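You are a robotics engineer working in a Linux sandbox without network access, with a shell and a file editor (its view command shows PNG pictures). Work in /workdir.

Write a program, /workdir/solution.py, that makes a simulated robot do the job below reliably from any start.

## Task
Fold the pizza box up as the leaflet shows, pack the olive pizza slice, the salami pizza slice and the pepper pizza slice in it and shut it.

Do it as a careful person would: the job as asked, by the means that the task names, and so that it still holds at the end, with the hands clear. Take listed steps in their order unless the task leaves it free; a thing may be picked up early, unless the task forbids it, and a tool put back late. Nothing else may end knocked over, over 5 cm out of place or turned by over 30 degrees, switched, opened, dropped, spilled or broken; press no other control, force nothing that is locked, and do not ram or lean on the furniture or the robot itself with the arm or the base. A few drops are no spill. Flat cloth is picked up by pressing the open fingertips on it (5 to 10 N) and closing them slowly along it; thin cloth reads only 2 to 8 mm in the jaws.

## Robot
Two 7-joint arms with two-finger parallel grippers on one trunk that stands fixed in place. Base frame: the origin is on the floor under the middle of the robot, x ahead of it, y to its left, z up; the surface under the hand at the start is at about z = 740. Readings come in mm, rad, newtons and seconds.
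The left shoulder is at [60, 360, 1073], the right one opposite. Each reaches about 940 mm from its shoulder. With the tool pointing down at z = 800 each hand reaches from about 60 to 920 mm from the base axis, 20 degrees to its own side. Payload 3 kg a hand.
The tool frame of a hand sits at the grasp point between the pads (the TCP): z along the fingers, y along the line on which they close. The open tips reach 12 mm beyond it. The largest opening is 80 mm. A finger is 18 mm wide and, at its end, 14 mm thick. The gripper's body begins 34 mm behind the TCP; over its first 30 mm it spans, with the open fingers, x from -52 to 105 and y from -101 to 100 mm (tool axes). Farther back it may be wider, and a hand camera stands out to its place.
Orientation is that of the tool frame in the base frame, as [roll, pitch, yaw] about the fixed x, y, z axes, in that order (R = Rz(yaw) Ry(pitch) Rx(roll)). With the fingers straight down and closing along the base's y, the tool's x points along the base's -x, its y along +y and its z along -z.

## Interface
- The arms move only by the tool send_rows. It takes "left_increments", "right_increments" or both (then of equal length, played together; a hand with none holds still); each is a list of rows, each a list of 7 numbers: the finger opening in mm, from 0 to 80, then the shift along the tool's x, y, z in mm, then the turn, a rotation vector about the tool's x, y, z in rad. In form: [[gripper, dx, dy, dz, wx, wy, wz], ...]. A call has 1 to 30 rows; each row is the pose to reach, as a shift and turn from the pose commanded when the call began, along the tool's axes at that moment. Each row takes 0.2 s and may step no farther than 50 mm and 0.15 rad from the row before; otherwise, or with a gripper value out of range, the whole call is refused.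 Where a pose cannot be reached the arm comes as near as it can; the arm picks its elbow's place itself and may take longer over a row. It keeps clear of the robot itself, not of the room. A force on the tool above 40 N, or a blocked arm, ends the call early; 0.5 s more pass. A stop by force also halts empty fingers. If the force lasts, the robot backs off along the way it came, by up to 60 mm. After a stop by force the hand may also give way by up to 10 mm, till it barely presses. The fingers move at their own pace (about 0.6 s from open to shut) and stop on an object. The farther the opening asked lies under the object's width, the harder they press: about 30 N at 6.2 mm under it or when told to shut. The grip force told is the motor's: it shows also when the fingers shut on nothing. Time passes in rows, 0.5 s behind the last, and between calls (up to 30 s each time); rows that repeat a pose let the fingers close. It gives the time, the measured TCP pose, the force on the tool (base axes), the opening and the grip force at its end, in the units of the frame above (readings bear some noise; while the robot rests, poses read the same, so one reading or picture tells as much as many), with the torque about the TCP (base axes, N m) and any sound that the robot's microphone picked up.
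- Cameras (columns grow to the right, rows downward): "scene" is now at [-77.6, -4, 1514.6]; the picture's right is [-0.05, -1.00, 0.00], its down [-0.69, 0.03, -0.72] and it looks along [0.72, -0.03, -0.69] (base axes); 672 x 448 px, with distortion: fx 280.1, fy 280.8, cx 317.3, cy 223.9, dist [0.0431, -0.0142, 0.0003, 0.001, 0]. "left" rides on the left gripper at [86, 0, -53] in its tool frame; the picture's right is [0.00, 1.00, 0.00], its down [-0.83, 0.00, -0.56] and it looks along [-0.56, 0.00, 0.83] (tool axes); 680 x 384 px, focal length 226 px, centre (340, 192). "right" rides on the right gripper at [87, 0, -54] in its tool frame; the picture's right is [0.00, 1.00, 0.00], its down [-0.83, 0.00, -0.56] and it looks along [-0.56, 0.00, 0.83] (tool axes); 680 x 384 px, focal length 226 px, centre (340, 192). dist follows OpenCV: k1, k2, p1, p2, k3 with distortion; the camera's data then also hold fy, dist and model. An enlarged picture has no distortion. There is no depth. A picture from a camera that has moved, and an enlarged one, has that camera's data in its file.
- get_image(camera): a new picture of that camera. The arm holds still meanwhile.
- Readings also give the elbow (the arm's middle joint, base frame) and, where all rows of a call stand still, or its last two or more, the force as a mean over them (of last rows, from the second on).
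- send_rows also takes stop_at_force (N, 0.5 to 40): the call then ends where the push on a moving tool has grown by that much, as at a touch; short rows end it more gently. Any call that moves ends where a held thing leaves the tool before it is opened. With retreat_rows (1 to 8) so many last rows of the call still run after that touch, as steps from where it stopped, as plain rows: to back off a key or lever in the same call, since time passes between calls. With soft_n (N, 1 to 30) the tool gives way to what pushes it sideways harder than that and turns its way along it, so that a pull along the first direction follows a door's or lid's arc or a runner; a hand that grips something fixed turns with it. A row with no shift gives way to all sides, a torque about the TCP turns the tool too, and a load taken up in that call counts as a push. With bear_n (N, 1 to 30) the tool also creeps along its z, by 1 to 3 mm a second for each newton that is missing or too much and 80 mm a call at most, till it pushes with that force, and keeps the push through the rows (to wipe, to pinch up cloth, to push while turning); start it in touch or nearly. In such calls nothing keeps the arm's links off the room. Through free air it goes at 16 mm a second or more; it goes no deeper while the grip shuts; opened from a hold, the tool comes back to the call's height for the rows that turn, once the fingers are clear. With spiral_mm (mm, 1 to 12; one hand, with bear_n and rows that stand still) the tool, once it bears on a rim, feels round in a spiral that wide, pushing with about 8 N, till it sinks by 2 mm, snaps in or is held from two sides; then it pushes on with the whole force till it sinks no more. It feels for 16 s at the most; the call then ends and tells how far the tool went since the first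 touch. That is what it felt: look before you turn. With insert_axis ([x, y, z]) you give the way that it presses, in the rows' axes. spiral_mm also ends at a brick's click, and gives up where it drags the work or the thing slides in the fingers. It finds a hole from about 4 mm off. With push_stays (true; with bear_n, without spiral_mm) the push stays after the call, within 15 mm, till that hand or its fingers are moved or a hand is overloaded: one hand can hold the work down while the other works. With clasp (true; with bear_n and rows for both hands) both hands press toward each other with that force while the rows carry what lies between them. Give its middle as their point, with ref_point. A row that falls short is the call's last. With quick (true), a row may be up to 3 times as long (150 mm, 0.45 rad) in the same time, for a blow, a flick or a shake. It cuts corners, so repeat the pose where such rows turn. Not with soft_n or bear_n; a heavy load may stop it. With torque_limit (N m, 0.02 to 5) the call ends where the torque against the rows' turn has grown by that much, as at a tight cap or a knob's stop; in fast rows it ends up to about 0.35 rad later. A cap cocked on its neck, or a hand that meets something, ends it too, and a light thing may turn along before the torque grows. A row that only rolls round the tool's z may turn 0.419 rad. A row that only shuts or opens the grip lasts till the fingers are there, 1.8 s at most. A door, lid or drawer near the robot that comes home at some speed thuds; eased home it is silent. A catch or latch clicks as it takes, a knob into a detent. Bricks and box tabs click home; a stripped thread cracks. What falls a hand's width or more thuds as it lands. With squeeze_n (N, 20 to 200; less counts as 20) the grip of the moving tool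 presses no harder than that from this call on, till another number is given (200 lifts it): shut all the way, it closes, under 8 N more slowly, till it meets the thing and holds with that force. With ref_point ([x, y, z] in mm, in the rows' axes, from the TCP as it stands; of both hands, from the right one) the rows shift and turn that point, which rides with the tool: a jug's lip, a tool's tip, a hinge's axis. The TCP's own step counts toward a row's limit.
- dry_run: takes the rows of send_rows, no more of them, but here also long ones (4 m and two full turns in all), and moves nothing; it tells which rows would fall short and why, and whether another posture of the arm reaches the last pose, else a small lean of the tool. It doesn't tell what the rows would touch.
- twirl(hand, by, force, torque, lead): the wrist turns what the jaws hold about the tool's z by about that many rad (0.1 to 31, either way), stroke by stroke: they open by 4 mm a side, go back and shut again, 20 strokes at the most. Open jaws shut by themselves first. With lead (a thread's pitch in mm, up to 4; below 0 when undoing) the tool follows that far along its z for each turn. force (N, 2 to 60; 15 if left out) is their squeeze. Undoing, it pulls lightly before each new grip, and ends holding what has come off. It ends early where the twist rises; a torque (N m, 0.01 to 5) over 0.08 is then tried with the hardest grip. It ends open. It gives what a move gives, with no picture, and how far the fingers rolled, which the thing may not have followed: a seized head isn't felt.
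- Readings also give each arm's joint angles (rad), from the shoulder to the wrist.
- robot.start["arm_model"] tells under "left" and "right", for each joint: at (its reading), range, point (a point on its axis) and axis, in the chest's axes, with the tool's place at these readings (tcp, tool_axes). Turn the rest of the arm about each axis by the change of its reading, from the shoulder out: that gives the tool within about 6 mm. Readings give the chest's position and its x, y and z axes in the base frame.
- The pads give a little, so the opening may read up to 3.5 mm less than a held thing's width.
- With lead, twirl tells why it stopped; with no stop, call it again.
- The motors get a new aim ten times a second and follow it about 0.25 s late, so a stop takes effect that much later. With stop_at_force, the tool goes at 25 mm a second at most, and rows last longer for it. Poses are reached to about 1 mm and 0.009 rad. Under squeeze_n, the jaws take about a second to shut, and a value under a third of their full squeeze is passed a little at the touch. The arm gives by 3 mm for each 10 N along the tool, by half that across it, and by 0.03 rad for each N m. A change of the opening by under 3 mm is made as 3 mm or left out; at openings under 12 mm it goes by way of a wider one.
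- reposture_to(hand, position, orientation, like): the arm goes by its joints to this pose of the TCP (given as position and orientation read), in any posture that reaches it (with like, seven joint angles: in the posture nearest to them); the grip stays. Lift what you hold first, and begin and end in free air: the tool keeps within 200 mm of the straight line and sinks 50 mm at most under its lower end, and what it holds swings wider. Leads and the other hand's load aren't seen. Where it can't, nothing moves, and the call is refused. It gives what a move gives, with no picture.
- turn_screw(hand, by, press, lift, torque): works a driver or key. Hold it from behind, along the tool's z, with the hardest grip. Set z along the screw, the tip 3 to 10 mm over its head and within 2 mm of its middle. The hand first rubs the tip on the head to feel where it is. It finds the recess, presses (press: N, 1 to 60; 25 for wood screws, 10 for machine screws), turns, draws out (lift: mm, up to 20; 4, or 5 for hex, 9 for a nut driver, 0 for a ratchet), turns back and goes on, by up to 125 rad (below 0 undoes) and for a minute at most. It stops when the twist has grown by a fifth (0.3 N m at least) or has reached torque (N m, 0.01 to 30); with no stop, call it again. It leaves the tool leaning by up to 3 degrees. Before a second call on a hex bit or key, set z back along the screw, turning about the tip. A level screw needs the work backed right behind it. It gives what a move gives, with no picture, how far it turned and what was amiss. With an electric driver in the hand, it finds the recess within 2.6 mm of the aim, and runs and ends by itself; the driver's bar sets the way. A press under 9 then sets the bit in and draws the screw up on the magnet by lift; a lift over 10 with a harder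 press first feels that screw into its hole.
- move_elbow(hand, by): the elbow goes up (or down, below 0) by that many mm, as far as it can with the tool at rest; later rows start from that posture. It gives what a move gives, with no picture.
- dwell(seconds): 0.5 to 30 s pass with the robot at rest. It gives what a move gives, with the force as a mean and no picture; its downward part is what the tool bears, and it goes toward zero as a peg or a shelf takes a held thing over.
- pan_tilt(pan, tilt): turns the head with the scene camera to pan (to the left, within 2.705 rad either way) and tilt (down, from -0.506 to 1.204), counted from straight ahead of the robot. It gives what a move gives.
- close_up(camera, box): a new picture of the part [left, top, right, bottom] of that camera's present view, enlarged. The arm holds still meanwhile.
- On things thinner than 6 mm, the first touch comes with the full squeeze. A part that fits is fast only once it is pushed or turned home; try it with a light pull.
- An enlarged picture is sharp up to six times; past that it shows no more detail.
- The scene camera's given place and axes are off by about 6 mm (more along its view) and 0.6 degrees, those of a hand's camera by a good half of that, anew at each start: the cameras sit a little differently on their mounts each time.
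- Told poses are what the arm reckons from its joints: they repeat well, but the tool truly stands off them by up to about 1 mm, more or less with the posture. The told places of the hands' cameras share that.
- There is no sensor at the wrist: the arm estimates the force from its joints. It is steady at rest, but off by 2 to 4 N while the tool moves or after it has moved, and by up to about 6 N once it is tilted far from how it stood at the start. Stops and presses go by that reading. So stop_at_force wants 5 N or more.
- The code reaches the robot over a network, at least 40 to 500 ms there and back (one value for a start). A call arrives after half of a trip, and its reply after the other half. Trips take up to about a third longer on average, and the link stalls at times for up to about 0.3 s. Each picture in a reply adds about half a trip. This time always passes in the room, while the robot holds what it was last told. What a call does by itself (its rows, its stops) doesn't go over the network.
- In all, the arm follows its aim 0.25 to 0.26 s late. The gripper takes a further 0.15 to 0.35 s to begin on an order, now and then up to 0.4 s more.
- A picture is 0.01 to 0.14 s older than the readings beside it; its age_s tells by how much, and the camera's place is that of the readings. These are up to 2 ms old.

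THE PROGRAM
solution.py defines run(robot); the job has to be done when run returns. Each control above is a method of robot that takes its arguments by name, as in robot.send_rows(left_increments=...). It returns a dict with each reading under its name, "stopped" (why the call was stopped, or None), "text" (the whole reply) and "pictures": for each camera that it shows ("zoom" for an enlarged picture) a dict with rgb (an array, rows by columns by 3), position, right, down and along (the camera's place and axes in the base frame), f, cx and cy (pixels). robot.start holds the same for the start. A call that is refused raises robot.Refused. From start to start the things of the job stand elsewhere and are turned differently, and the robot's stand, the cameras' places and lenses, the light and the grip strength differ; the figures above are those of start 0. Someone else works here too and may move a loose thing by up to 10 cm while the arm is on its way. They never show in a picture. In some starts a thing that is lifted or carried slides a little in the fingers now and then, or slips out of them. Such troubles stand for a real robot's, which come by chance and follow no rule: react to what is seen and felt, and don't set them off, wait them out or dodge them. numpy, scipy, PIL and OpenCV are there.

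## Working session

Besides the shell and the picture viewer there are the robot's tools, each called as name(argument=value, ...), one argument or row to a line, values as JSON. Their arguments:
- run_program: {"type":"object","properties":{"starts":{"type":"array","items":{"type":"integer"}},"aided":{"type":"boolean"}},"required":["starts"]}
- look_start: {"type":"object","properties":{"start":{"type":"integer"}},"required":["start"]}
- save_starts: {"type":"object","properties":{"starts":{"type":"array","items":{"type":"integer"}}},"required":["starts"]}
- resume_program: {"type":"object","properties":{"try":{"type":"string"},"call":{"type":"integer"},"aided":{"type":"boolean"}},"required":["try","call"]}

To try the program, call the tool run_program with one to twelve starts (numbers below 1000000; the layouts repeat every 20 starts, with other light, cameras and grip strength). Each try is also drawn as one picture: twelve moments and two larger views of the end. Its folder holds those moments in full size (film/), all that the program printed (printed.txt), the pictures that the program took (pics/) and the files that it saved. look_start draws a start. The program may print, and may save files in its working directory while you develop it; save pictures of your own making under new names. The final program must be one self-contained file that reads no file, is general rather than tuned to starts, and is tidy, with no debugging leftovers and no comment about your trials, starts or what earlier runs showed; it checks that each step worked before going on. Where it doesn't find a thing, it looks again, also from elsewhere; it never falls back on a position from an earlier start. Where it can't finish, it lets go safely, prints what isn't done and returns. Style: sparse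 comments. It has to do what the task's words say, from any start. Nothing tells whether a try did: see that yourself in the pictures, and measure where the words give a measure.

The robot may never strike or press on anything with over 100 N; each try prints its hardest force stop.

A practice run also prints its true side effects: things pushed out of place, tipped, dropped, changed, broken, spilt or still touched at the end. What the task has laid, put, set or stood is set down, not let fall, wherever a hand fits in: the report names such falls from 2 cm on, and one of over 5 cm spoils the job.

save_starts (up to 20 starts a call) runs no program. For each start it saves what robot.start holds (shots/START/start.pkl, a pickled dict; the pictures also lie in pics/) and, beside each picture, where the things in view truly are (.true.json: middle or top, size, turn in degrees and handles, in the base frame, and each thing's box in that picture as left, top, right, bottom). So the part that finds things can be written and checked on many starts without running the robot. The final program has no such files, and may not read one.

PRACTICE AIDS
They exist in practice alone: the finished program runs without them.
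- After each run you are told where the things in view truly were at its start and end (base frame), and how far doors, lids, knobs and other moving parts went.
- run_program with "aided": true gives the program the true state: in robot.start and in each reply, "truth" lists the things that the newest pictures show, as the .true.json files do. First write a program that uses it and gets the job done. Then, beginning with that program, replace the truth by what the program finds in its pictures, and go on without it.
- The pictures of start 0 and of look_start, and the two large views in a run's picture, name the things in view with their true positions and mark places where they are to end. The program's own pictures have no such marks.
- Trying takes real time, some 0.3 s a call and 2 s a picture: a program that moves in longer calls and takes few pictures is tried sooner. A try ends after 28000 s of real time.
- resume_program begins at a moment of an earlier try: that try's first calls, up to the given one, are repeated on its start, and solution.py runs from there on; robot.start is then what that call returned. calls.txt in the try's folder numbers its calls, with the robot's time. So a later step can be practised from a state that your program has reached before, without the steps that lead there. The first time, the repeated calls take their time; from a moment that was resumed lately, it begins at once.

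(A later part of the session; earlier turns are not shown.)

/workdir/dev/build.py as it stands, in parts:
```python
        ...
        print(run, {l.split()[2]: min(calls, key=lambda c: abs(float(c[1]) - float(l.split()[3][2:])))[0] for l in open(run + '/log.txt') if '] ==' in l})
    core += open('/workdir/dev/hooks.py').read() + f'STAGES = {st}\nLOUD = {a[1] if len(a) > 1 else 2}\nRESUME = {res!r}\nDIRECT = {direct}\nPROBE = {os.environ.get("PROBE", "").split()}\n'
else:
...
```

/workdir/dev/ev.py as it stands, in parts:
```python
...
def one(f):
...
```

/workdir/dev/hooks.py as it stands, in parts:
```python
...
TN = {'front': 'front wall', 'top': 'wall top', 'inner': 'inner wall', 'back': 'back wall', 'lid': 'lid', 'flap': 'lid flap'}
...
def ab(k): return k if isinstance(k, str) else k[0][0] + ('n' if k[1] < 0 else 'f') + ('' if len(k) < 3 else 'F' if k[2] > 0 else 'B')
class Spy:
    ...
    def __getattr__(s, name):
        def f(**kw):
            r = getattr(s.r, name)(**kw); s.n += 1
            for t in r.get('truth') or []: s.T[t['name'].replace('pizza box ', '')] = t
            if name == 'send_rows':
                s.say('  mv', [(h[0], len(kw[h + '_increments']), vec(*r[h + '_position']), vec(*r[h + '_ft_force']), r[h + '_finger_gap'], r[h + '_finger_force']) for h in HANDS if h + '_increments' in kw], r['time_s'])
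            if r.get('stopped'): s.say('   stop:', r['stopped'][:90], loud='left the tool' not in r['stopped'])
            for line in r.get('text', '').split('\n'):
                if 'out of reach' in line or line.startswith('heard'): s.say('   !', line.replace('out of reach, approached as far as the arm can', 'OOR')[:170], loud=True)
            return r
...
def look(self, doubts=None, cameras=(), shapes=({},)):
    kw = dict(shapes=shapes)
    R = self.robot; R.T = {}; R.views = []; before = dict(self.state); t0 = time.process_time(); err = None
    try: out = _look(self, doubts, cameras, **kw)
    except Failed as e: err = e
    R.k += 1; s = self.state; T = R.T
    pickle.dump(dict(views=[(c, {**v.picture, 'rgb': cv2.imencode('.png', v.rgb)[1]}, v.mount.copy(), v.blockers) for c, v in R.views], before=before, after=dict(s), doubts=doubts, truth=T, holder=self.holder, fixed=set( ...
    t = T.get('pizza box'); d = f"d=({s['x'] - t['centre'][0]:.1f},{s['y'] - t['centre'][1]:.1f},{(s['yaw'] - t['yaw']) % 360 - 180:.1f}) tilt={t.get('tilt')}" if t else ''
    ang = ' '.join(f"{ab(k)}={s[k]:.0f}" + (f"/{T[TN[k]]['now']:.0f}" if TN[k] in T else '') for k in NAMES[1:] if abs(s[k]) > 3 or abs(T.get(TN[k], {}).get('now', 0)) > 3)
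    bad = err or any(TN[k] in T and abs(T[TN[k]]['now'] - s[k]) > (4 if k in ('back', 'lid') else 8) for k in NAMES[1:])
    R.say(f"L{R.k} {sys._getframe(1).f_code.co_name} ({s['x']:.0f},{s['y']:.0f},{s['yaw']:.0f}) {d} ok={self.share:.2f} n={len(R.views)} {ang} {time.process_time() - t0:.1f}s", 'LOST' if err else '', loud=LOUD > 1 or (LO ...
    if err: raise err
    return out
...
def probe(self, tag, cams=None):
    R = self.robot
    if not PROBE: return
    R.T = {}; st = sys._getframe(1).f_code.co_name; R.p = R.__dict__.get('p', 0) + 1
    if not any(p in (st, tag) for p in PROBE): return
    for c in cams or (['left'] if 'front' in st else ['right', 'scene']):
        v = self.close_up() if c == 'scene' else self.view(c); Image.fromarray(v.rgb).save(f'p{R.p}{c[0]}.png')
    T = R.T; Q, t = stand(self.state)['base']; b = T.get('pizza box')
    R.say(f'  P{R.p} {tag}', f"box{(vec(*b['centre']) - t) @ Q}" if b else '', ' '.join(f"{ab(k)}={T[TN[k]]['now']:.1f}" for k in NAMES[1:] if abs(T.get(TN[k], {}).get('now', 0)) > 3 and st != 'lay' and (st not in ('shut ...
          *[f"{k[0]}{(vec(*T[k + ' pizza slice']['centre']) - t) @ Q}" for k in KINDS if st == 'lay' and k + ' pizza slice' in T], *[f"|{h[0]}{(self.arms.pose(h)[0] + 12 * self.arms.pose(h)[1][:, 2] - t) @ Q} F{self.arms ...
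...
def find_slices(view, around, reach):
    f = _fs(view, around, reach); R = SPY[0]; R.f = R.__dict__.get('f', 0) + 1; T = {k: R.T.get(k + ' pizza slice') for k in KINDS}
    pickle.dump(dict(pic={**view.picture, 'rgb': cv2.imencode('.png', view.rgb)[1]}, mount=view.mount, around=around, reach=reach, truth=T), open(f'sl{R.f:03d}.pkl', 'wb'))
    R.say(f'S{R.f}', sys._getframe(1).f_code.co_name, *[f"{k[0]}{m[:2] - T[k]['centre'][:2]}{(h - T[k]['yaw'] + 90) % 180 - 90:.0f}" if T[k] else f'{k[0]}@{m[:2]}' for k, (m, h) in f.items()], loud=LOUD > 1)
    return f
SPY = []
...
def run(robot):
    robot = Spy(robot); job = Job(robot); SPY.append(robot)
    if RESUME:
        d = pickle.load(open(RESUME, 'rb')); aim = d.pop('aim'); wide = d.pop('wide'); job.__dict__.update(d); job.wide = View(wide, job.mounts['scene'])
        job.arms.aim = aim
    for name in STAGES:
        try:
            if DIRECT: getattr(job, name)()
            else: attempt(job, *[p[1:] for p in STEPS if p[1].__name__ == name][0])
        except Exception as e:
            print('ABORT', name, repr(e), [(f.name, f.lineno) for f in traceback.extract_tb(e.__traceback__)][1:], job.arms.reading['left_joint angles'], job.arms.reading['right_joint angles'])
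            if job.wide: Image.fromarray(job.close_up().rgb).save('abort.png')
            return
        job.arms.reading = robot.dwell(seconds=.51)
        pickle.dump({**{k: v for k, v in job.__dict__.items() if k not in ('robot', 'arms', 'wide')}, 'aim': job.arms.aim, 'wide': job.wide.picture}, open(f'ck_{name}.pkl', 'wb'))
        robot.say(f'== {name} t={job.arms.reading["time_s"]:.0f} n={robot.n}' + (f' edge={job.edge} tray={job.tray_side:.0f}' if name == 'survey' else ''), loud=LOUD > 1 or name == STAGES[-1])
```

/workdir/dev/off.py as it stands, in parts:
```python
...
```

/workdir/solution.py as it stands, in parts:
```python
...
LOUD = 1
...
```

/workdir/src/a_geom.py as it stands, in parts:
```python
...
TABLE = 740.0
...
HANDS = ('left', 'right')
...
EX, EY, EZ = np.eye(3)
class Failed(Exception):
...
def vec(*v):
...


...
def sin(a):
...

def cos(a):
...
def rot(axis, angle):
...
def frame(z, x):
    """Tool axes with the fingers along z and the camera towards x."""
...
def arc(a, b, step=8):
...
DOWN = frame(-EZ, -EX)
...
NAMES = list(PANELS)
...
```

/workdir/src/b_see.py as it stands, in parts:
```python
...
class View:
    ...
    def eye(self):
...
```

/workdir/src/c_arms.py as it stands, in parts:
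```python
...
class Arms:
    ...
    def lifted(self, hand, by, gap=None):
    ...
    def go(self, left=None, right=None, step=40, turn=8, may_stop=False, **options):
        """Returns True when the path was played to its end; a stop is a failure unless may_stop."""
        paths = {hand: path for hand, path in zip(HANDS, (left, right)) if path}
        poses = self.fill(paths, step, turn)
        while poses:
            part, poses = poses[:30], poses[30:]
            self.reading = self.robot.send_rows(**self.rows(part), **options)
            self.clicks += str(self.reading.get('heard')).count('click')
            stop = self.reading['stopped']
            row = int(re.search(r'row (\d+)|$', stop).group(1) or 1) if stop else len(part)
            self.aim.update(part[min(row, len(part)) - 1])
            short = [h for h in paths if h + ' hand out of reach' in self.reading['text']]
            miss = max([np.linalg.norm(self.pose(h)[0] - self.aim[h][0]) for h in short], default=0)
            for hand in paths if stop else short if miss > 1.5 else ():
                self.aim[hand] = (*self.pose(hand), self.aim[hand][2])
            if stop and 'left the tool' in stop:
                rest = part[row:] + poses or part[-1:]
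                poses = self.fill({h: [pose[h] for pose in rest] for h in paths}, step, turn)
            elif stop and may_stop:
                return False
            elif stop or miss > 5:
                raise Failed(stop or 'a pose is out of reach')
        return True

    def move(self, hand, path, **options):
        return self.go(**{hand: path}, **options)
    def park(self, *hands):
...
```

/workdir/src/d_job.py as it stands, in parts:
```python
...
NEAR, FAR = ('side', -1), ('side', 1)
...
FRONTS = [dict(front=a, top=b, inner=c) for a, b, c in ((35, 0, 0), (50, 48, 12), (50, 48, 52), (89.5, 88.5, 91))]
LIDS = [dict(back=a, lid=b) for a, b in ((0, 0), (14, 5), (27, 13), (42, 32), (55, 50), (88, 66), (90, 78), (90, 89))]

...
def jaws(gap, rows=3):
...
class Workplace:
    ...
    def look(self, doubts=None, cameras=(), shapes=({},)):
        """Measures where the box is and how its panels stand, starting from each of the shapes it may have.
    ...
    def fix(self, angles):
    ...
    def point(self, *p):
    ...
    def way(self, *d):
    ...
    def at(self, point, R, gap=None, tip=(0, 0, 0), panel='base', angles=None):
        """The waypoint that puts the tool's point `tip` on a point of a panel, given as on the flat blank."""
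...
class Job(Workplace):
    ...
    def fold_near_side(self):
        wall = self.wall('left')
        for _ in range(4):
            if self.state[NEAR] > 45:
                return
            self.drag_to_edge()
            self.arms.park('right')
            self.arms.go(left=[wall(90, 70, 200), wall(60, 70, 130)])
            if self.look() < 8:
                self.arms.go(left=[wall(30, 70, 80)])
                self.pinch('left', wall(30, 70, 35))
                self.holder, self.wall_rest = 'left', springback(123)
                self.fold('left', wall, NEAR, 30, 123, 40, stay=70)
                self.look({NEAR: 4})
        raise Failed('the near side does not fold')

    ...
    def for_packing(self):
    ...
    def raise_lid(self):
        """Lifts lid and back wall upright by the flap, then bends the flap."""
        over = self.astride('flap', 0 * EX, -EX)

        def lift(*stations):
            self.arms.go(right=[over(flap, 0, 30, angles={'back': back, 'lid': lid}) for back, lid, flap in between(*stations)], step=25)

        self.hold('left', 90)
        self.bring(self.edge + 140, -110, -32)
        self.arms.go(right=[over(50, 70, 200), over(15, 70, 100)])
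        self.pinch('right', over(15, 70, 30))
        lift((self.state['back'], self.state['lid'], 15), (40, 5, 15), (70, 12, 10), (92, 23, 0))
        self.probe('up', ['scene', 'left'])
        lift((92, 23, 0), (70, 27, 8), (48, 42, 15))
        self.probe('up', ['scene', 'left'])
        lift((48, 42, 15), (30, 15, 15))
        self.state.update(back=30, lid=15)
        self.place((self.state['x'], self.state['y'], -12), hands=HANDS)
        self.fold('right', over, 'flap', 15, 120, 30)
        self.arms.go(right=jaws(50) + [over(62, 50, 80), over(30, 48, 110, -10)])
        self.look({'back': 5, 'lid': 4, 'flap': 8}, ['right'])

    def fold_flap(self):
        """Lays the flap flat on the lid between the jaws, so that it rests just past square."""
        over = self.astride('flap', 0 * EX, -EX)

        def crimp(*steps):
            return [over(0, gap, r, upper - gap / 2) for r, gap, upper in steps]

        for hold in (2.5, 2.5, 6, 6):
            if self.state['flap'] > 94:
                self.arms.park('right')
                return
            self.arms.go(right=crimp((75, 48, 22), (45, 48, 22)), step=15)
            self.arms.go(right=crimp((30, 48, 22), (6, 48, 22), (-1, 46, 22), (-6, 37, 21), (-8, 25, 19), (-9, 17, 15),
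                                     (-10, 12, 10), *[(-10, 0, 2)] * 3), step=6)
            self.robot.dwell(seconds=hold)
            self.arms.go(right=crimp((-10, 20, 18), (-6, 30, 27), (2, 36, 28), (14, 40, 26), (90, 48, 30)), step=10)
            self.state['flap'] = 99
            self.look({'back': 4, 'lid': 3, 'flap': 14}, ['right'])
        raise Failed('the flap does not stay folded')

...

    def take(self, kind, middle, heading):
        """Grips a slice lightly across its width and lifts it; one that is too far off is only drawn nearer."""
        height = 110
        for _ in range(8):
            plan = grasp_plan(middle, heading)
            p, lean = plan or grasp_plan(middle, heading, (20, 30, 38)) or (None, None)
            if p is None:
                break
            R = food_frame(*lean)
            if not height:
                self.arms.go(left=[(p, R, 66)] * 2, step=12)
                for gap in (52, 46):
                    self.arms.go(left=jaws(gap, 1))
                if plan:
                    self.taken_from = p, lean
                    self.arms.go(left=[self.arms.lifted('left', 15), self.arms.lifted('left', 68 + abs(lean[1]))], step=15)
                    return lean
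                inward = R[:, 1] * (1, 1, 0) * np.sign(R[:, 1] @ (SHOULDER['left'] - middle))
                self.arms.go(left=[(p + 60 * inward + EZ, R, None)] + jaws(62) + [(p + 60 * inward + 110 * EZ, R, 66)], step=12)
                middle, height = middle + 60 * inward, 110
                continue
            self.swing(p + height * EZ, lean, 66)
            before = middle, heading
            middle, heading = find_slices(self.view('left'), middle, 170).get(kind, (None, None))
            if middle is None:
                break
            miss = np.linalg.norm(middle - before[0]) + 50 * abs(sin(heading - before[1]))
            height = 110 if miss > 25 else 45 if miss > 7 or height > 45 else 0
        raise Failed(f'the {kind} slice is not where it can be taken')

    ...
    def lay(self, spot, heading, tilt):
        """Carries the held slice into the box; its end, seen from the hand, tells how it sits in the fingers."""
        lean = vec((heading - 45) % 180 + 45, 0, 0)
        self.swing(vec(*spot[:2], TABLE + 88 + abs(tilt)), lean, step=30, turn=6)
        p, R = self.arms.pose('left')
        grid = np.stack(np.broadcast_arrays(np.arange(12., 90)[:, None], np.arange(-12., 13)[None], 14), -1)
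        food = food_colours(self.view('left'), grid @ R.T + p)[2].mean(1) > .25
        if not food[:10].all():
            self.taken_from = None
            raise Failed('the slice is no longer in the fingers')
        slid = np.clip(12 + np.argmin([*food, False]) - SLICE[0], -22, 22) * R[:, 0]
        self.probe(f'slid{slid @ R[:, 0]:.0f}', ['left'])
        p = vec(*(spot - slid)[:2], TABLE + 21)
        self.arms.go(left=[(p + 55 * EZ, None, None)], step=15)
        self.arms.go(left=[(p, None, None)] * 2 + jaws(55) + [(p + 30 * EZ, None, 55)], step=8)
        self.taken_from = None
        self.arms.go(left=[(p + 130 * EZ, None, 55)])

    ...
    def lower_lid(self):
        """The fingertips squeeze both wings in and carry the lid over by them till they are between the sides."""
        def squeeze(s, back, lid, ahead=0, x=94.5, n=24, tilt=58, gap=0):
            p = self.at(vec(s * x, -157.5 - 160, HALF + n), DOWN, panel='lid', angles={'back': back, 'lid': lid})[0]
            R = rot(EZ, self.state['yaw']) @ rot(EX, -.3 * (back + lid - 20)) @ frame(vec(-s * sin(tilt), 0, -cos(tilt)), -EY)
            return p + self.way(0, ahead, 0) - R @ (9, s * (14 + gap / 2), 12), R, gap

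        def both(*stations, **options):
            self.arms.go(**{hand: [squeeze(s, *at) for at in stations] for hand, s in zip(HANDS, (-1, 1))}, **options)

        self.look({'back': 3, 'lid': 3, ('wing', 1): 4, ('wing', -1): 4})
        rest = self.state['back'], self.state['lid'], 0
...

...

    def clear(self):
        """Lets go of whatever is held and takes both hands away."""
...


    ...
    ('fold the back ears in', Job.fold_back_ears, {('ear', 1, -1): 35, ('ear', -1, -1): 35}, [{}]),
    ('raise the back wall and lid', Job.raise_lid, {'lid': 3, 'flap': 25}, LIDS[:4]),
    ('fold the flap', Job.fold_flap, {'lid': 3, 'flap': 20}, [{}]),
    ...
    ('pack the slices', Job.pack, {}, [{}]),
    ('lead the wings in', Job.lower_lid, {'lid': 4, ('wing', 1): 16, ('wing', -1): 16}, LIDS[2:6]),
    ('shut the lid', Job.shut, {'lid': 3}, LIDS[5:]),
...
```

```bash
cd /workdir && python3 - <<'E'
s=open('src/d_job.py').read()
def rep(a,b):
    global s
    assert s.count(a)==1,(s.count(a),a); s=s.replace(a,b)
rep("""                for gap in (52, 46):
                    self.arms.go(left=jaws(gap, 1))
""","""                self.grip_lightly()
""")
rep('''    def take(self, kind, middle, heading):
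''','''    def grip_lightly(self):
        """Closes on a slice a little further each time, until it pushes back with a couple of newtons."""
        for gap in (46, 44.5, 43):
            forces = []
            for opening in (52, gap, gap, gap):
                self.arms.go(left=jaws(opening, 1))
                forces.append(self.arms.reading['left_finger_force'])
            if np.mean(forces[2:]) > 1.3:
                return
        raise Failed('the slice is not between the fingers')

    def take(self, kind, middle, heading):
''')
rep("np.arange(-12., 13)[None], 14)","np.arange(-20., 21)[None], 14)")
rep("[2].mean(1) > .25","[2].mean(1) > .2")
rep("            if self.state['flap'] > 94:","            if self.state['flap'] > 97.5:")
rep("        for hold in (2.5, 2.5, 6, 6):\n","        for hold in (2.5, 2.5, 6, 6):\n")
rep("""        self.arms.park('right')

    def raise_lid""","""        self.arms.park('right')

    def raise_lid""")
rep("        self.state.update(back=30, lid=15)\n","        self.state.update(back=30, lid=15)\n        self.fix({('ear', -1, -1): 89.5, ('ear', 1, -1): 90})\n")
a=s.index("        self.look({'back': 3, 'lid': 3, ('wing', 1): 4"); b=s.index("    def clear(self):")
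s=s[:a]+'''        if self.state['back'] > 80 and min(self.state['wing', s] for s in (-1, 1)) > 80:
            return
        self.for_packing()
        for _ in range(4):
            rest = self.state['back'], self.state['lid'], 0
            both((*rest, 160, 100, 10, 30))
            if self.look({'lid': 3}) < 8:
                break
        rest = self.state['back'], self.state['lid'], 0
        both((*rest, 140, 14, 10, 30))
        both(*[(*rest, x, n, 10, 30) for x, n in ((122, 14), (112, 19), (103, 23), (94.5, 24))], step=5)
        both(rest, step=10, turn=3.5)
        both(*[at for at in ((40, 22, 0), (50, 30, 0), (60, 37, 0), (70, 40, 0), (80, 42, 0), (88, 43, 3)) if at[0] > rest[0]], step=8)
        both((90, 45, 15), (90, 51, 22), (90, 58, 25), (90, 66, 26), step=6)
        self.arms.go(**{hand: [(self.arms.aim[hand][0] + self.way(s * dx, 0, dz), None, 0) for dx, dz in ((18, 0), (50, 70))]
                        for hand, s in zip(HANDS, (-1, 1))}, step=8)
        self.arms.park(*HANDS)
        self.state['x'], self.state['y'], _ = self.point(0, 30, 0)
        self.look({'lid': 4, ('wing', 1): 3, ('wing', -1): 3}, shapes=LIDS[3:6])
        if self.state['back'] < 80 or min(self.state['wing', s] for s in (-1, 1)) < 80:
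            raise Failed('the wings are not between the sides')

    def tuck_flap(self):
        """For a flap that has landed on the front wall: one finger presses the lid while the other draws the flap in."""
        def straddle(depth, gap):
            R = rot(EX, 24) @ frame(EZ, EX)
            return self.at(vec(0, -308, depth), R, gap, (0, gap / 2, 12), 'lid')

        self.arms.go(right=[straddle(-80, 74), straddle(-15, 74)])
        self.arms.go(right=[straddle(2, 74), straddle(2, 74), *[straddle(2, 54)] * 4, straddle(9, 54), straddle(9, 54)], step=4)
        self.probe('tuck', ['scene', 'left'])
        self.arms.go(right=[*[straddle(9, 74)] * 3, straddle(-80, 74)], step=15)

    def shut(self):
        """One fingertip presses the lid home, where the wings' spring holds it."""
        def press(angle):
            return self.at(vec(0, -106.5 + 180 * cos(angle), 54 + 180 * sin(angle)), DOWN, 0, (0, 14, 12))

        for beyond in (.5, 1.5, 2.5):
            start = 184 - self.state['back'] - self.state['lid']
            self.arms.go(right=[press(start + 20), press(start)])
            self.arms.go(right=[press(a) for a in [*arc(start, -beyond, 2), -beyond]], step=6, stop_at_force=14, may_stop=True)
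            self.probe('home', ['scene', 'left'])
            self.arms.go(right=[self.arms.lifted('right', 150)])
            self.arms.park('right')
            self.look({'lid': 3}, shapes=LIDS[5:])
            if self.state['back'] > 86 and self.state['back'] + self.state['lid'] > 177:
                return
            if self.state['lid'] < 82:
                self.tuck_flap()
        raise Failed('the lid does not stay down')

'''+s[b:]
rep("LIDS = [dict(back=a, lid=b) for a, b in ((0, 0), (14, 5), (27, 13), (42, 32), (55, 50), (88, 66), (90, 78), (90, 89))]",
"""LIDS = [{'back': a, 'lid': b, ('wing', -1): c, ('wing', 1): c} for a, b, c in (
    (0, 0, 0), (14, 5, 0), (27, 13, 0), (27, 13, 52), (48, 42, 52), (88, 66, 88), (90, 78, 88), (90, 89, 88))]""")
rep("{'lid': 3, 'flap': 25}, LIDS[:4]),","{'lid': 3, 'flap': 25}, LIDS[:3]),")
rep("{'lid': 4, ('wing', 1): 16, ('wing', -1): 16}, LIDS[2:6]),","{'back': 5, 'lid': 5, ('wing', 1): 6, ('wing', -1): 6}, LIDS[3:6]),")
open('src/d_job.py','w').write(s)
E
python3 - <<'E'
import sys; sys.argv=['x']; __name__='m'
exec(open('/workdir/dev/rl.py').read())
w=Job.__new__(Job); w.state={'x':0,'y':0,'yaw':0,**dict.fromkeys(NAMES[1:],0.),'back':90,'lid':78,'flap':94}
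for sgn in (1,-1):
  R = rot(EX, sgn*24) @ frame(EZ, EX)
  for k in (1,-1):
    p,Q,g=w.at(vec(0,-308,0),R,59,(0,k*29.5,12),'lid'); print(sgn,k,'x',Q[:,0],'z',Q[:,2]*10,'tips',p+Q@(0,29.5,12)-TABLE*EZ,p+Q@(0,-29.5,12)-TABLE*EZ)
print(w.at(vec(0,-382,0),np.eye(3),panel='flap')[0]-TABLE*EZ, w.at(vec(0,-360,0),np.eye(3),panel='lid')[0]-TABLE*EZ)
E
```

```text
1 1 x [1. 0. 0.] z [ 0.   5.9 -8.1] tips [ 0.  40.4 85.3] [  0.   88.1 119.9]
1 -1 x [1. 0. 0.] z [ 0.   5.9 -8.1] tips [ 0.  -7.3 50.6] [ 0.  40.4 85.3]
-1 1 x [1. 0. 0.] z [ 0.  -2.1 -9.8] tips [ 0.  40.4 85.3] [ 0.  98.1 73. ]
-1 -1 x [1. 0. 0.] z [ 0.  -2.1 -9.8] tips [  0.  -17.3  97.5] [ 0.  40.4 85.3]
[ 0.  96.1 73. ] [ 0.  91.3 96.1]
```

```bash
cd /workdir && sed -i 's/R = rot(EX, 24) @ frame(EZ, EX)/R = rot(EX, -24) @ frame(EZ, EX)/; s/\*\[straddle(2, 54)\] \* 4, straddle(9, 54), straddle(9, 54)/*[straddle(2, 52)] * 4, straddle(9, 52), straddle(9, 52)/' src/d_job.py && python3 - <<'E'
s=open('/workdir/dev/hooks.py').read()
s=s.replace("        job.arms.aim = aim\n","        job.arms.aim = aim\n        if 'fixed' not in d and job.state['front'] > 80: job.fix({**FRONTS[-1], NEAR: 89.3, FAR: 89.8, ('ear', 1, 1): 90, ('ear', -1, 1): 90})\n")
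s=s.replace("st not in ('shut', 'lower_lid')","st not in ('shut', 'lower_lid', 'tuck_flap')")
open('/workdir/dev/hooks.py','w').write(s)
E
PROBE="tuck_flap" python3 dev/build.py "lower_lid shut+" 2 068_start15 pack
```

```text
/workdir/runs/068_start15 {'survey': '18', 'fold_near_side': '33', 'fold_far_side': '49', 'fold_front_ears': '74', 'raise_front': '84', 'roll_front': '119', 'fold_back_ears': '142', 'raise_lid': '157', 'fold_flap': '165', 'fold_wings': '179', 'pack': '262', 'lower_lid': '274'}
```

resume_program(
  try="068_start15",
  call=262,
  aided=true,
)

```text
start 15: the program ran to its end; ended at 641 s after 26 calls; force stops 1, the hardest at 41 N; side effects: none; picture: runs/069_start15/film.png
truly, at the start (base frame, mm): pizza box middle [637.0, -25.0, 741.0], turned 180.0 degrees; olive pizza slice middle [870.0, 259.0, 753.0], turned 64.0 degrees; pizza box inside top [637.0, -26.0, 743.0], turned 180.0 degrees; salami pizza slice middle [792.0, 292.0, 753.0], turned 67.0 degrees; pepper pizza slice middle [715.0, 324.0, 753.0], turned 70.0 degrees; pizza box right back ear middle [509.0, -156.0, 741.0], turned to 0.0 degrees (shut 90.0, open 0.0); pizza box back wall middle [636.0, -157.0, 741.0], turned to -0.0 degrees (shut 90.0, open 0.0); pizza box right lid wing middle [519.0, -287.0, 741.0], turned to 0.0 degrees (shut 90.0, open 0.0); pizza box right side middle [509.0, -24.0, 741.0], turned to -0.0 degrees (shut 90.0, open 0.0); pizza box lid middle [636.0, -284.0, 741.0], turned to 0.0 degrees (shut 90.0, open 0.0); pizza box left back ear middle [763.0, -157.0, 741.0], turned to 0.0 degrees (shut 90.0, open 0.0); pizza box left lid wing middle [753.0, -288.0, 741.0], turned to 0.0 degrees (shut 90.0, open 0.0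); pizza box inner wall middle [637.0, 165.0, 741.0], turned to 0.0 degrees (shut 90.0, open 0.0); pizza box lid flap middle [636.0, -406.0, 741.0], turned to 0.0 degrees (shut 90.0, open 0.0); pizza box left side middle [764.0, -25.0, 741.0], turned to 0.0 degrees (shut 90.0, open 0.0); pizza box right front ear middle [510.0, 108.0, 741.0], turned to -0.0 degrees (shut 90.0, open 0.0)
truly, at the end (base frame, mm): pizza box middle [688.0, -40.0, 741.0], turned 90.0 degrees; olive pizza slice middle [626.0, -42.0, 752.0], turned 90.0 degrees; pizza box inside top [686.0, -40.0, 743.0], turned 90.0 degrees; salami pizza slice middle [721.0, -80.0, 752.0], turned -180.0 degrees; pepper pizza slice middle [719.0, 0.0, 752.0], turned -180.0 degrees; pizza box lid flap middle [783.0, -40.0, 814.0], turned to 93.4 degrees (shut 90.0, open 0.0); pizza box lid middle [681.0, -40.0, 814.0], turned to 77.5 degrees (shut 90.0, open 0.0); pizza box wall top middle [791.0, -40.0, 793.0], turned to 88.8 degrees (shut 90.0, open 0.0); pizza box inner wall middle [787.0, -40.0, 768.0], turned to 90.4 degrees (shut 90.0, open 0.0); pizza box front wall middle [795.0, -40.0, 767.0], turned to 89.4 degrees (shut 90.0, open 0.0); pizza box left lid wing middle [689.0, -138.0, 795.0], turned to 87.9 degrees (shut 90.0, open 0.0); pizza box left front ear middle [791.0, -112.0, 767.0], turned to 89.6 degrees (shut 90.0, open 0.0); pizza box right lid wing middle [688.0, 58.0, 795.0], turned to 87.5 degrees (shut 90.0, open 0.0); pizza box right front ear middle [791.0, 33.0, 767.0], turned to 89.6 degrees (shut 90.0, open 0.0); pizza box left side middle [688.0, -142.0, 767.0], turned to 89.8 degrees (shut 90.0, open 0.0); pizza box right side middle [687.0, 62.0, 767.0], turned to 89.1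 degrees (shut 90.0, open 0.0)
truly, parts that move: pizza box right back ear turns from 90 (shut) to 0 (open) degrees: 0 at the start, 0 to 151.4 on the way, 90 at the end; pizza box back wall turns from 90 (shut) to 0 (open) degrees: -0 at the start, -4 to 90.4 on the way, 90.4 at the end; pizza box right lid wing turns from 90 (shut) to 0 (open) degrees: 0 at the start, 0 to 94.1 on the way, 87.5 at the end; pizza box right side turns from 90 (shut) to 0 (open) degrees: -0 at the start, -0 to 90.1 on the way, 89.1 at the end; pizza box lid turns from 90 (shut) to 0 (open) degrees: 0 at the start, -2.3 to 77.5 on the way, 77.5 at the end; pizza box left back ear turns from 90 (shut) to 0 (open) degrees: 0 at the start, -33.1 to 151.6 on the way, 90 at the end; pizza box left lid wing turns from 90 (shut) to 0 (open) degrees: 0 at the start, 0 to 93.8 on the way, 87.9 at the end; pizza box inner wall turns from 90 (shut) to 0 (open) degrees: 0 at the start, 0 to 103.6 on the way, 90.4 at the end
L1 lower_lid (655,-42,-89) d=(0.4,0.3,0.5) tilt=0 ok=0.92 n=1 front=90 top=88 inner=91 back=26/25 lid=12/12 flap=102/94 sn=89/89 wn=51/52 enF=90/90 enB=92/90 sf=90/90 wf=51/52 efF=90/90 efB=91/90 1.0s 
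L2 lower_lid (687,-41,-90) d=(2.5,-0.3,0.1) tilt=0 ok=0.93 n=1 front=90 top=88 inner=91 back=89 lid=68 flap=102 sn=89/89 wn=93/87 enF=90 enB=92/90 sf=90 wf=90/88 efF=90 efB=91/90 2.8s 
== lower_lid t=613 n=13
   stop: stopped in row 19 (right hand): the force on the tool changed by as much as was asked; the
L3 shut (690,-41,-90) d=(1.6,-0.8,0.1) tilt=0 ok=0.94 n=1 front=90 top=88 inner=91 back=91 lid=78 flap=102 sn=89/89 wn=88/88 enF=90 enB=92/90 sf=90 wf=88/88 efF=90 efB=91/90 2.1s 
   ! right hand OOR: row 13 (row 13: the arm is stretched; short by 4.0 mm and 0.017 rad)
shut: a pose is out of reach
FAIL1 n=20 ([688.0, -40.0, 741.0], 90.0, 0) front=89 top=89 inner=90 lid=78 flap=93 sn=89 wn=88 enF=90 sf=90 wf=88 efF=90
   ! right hand OOR: row 4 (row 4: the arm is stretched; short by 8.0 mm and 0.0 rad)
shut: a pose is out of reach
FAIL2 n=22 ([688.0, -40.0, 741.0], 90.0, 0) front=89 top=89 inner=90 lid=78 flap=93 sn=89 wn=88 enF=90 sf=90 wf=88 efF=90
   ! right hand OOR: row 4 (row 4: the arm is stretched; short by 8.0 mm and 0.0 rad)
shut: a pose is out of reach
FAIL3 n=24 ([688.0, -40.0, 741.0], 90.0, 0) front=89 top=89 inner=90 lid=78 flap=93 sn=89 wn=88 enF=90 sf=90 wf=88 efF=90
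   ! right hand OOR: row 4 (row 4: the arm is stretched; short by 8.0 mm and 0.0 rad)
shut: a pose is out of reach
ABORT shut Failed() [('attempt', 1294)] [0.024, -0.37, 0.044, 2.489, 0.019, 1.023, 0.054] [0.347, 1.257, 0.225, 0.422, -0.122, 1.674, -1.122]
```

```bash
cd /workdir && python3 - <<'E'
s=open('src/d_job.py').read()
def rep(a,b):
    global s
    assert s.count(a)==1,(s.count(a),a); s=s.replace(a,b)
a=s.index("        def straddle(depth, gap):"); b=s.index("    def shut(self):")
s=s[:a]+'''        def straddle(depth, gap):
            return self.at(vec(50, -295.5, depth), rot(EX, -17) @ frame(EZ, EX), gap, (0, gap / 2, 12), 'lid')

        self.arms.go(right=[straddle(-70, 80), straddle(-15, 80)])
        self.arms.go(right=[straddle(*at) for at in [(2, 80)] * 2 + [(2, 62)] * 4 + [(9, 62)] * 2], step=4)
        self.probe('tuck', ['scene', 'left'])
        self.arms.go(right=[straddle(*at) for at in [(9, 80)] * 3 + [(-70, 80)]], step=15)

'''+s[b:]
open('src/d_job.py','w').write(s)
s=open('src/c_arms.py').read()
rep("""            elif stop and may_stop:
                return False
            elif stop or miss > 5:
                raise Failed(stop or 'a pose is out of reach')
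""","""            elif stop or miss > 5:
                if may_stop:
                    return False
                raise Failed(stop or 'a pose is out of reach')
""")
open('src/c_arms.py','w').write(s)
E
PROBE="tuck_flap" python3 dev/build.py "lower_lid shut+" 2 068_start15 pack >/dev/null
```

```text
(no output)
```

resume_program(
  try="068_start15",
  call=262,
  aided=true,
)

```text
start 15: the program ran to its end; ended at 659 s after 29 calls; force stops 0; side effects: none; picture: runs/070_start15/film.png
truly, at the start (base frame, mm): pizza box middle [637.0, -25.0, 741.0], turned 180.0 degrees; olive pizza slice middle [870.0, 259.0, 753.0], turned 64.0 degrees; pizza box inside top [637.0, -26.0, 743.0], turned 180.0 degrees; salami pizza slice middle [792.0, 292.0, 753.0], turned 67.0 degrees; pepper pizza slice middle [715.0, 324.0, 753.0], turned 70.0 degrees; pizza box right back ear middle [509.0, -156.0, 741.0], turned to 0.0 degrees (shut 90.0, open 0.0); pizza box back wall middle [636.0, -157.0, 741.0], turned to -0.0 degrees (shut 90.0, open 0.0); pizza box right lid wing middle [519.0, -287.0, 741.0], turned to 0.0 degrees (shut 90.0, open 0.0); pizza box right side middle [509.0, -24.0, 741.0], turned to -0.0 degrees (shut 90.0, open 0.0); pizza box lid middle [636.0, -284.0, 741.0], turned to 0.0 degrees (shut 90.0, open 0.0); pizza box left back ear middle [763.0, -157.0, 741.0], turned to 0.0 degrees (shut 90.0, open 0.0); pizza box left lid wing middle [753.0, -288.0, 741.0], turned to 0.0 degrees (shut 90.0, open 0.0); pizza box inner wall middle [637.0, 165.0, 741.0], turned to 0.0 degrees (shut 90.0, open 0.0); pizza box lid flap middle [636.0, -406.0, 741.0], turned to 0.0 degrees (shut 90.0, open 0.0); pizza box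 left side middle [764.0, -25.0, 741.0], turned to 0.0 degrees (shut 90.0, open 0.0); pizza box right front ear middle [510.0, 108.0, 741.0], turned to -0.0 degrees (shut 90.0, open 0.0)
truly, at the end (base frame, mm): pizza box middle [690.0, -40.0, 741.0], turned 91.0 degrees; pizza box right back ear middle [586.0, 32.0, 767.0], turned to 90.0 degrees (shut 90.0, open 0.0); pizza tray middle [792.0, 292.0, 745.0], turned 67.0 degrees; pizza box right lid wing middle [688.0, 58.0, 770.0], turned to 87.9 degrees (shut 90.0, open 0.0); pizza box right side middle [689.0, 62.0, 767.0], turned to 89.3 degrees (shut 90.0, open 0.0)
truly, parts that move: pizza box right back ear turns from 90 (shut) to 0 (open) degrees: 0 at the start, 0 to 90 on the way, 90 at the end; pizza box back wall turns from 90 (shut) to 0 (open) degrees: -0 at the start, -0 to 90.5 on the way, 90.5 at the end; pizza box right lid wing turns from 90 (shut) to 0 (open) degrees: 0 at the start, 0 to 93.7 on the way, 87.9 at the end; pizza box right side turns from 90 (shut) to 0 (open) degrees: -0 at the start, -0 to 89.3 on the way, 89.3 at the end; pizza box lid turns from 90 (shut) to 0 (open) degrees: 0 at the start, 0 to 90.7 on the way, 90.7 at the end; pizza box left back ear turns from 90 (shut) to 0 (open) degrees: 0 at the start, 0 to 90.1 on the way, 90.1 at the end; pizza box left lid wing turns from 90 (shut) to 0 (open) degrees: 0 at the start, 0 to 94.3 on the way, 87.9 at the end; pizza box inner wall turns from 90 (shut) to 0 (open) degrees: 0 at the start, 0 to 90.4 on the way, 90.4 at the end
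L1 lower_lid (655,-42,-89) d=(0.5,0.3,0.5) tilt=0 ok=0.90 n=1 front=90 top=88 inner=91 back=25/25 lid=13/12 flap=102/94 sn=89/89 wn=52/52 enF=90/90 enB=91/90 sf=90/90 wf=51/52 efF=90/90 efB=91/90 1.1s 
L2 lower_lid (688,-41,-90) d=(2.5,-0.1,0.2) tilt=0 ok=0.93 n=1 front=90 top=88 inner=91 back=90 lid=67 flap=102 sn=89/89 wn=93/87 enF=90 enB=91/90 sf=90 wf=90/88 efF=90 efB=91/90 2.6s 
== lower_lid t=613 n=13
   stop: stopped in row 20 (right hand): the force on the tool changed by as much as was asked; the
L3 shut (690,-41,-90) d=(2.0,-0.6,0.3) tilt=0 ok=0.93 n=1 front=90 top=88 inner=91 back=91 lid=78 flap=102 sn=89/89 wn=88/88 enF=90 enB=91/90 sf=90 wf=88/88 efF=90 efB=91/90 2.2s 
  P2 tuck box[-0.6 -2.   1. ] back=90.5 lid=82.4 wn=87.6 wf=87.9 efB=90.1 |r[50.2 62.6 68.7] F[-1.5  2.1  3. ] g62.1/0.3 tilt=0
L4 shut (689,-40,-90) d=(-1.1,-0.3,-0.7) tilt=0 ok=0.94 n=1 front=90 top=88 inner=91 back=91 lid=91 flap=102 sn=89/89 wn=88/88 enF=90 enB=91/90 sf=90 wf=88 efF=90 efB=91/90 2.1s 
== shut t=659 n=29
```

```bash
cd /workdir && python3 - <<'E'
s=open('/workdir/dev/hooks.py').read()
s=s.replace("[:170], loud=True)","[:170], loud='click, click' not in line)")
s=s.replace("(4 if k in ('back', 'lid') else 8) for k in NAMES[1:])\n","(4 if k in ('back', 'lid') else 13) for k in NAMES[1:]) or t and np.hypot(s['x'] - t['centre'][0], s['y'] - t['centre'][1]) > 4.5 or (not err and out > 20)\n")
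s=s.replace("loud=LOUD > 1 or (LOUD and bad))","loud=LOUD > 1)\n    if LOUD == 1 and bad: print(f\"L{R.k} {sys._getframe(1).f_code.co_name} {d} ok={self.share:.2f}\", 'LOST' if err else f'moved={out:.0f}', *[f\"{ab(k)}={s[k]:.0f}/{T[TN[k]]['now']:.0f}\" for k in NAMES[1:] if TN[k] in T and abs(T[TN[k]]['now'] - s[k]) > 4])")
open('/workdir/dev/hooks.py','w').write(s)
E
python3 dev/build.py ":+" 1
```

```text
(no output)
```

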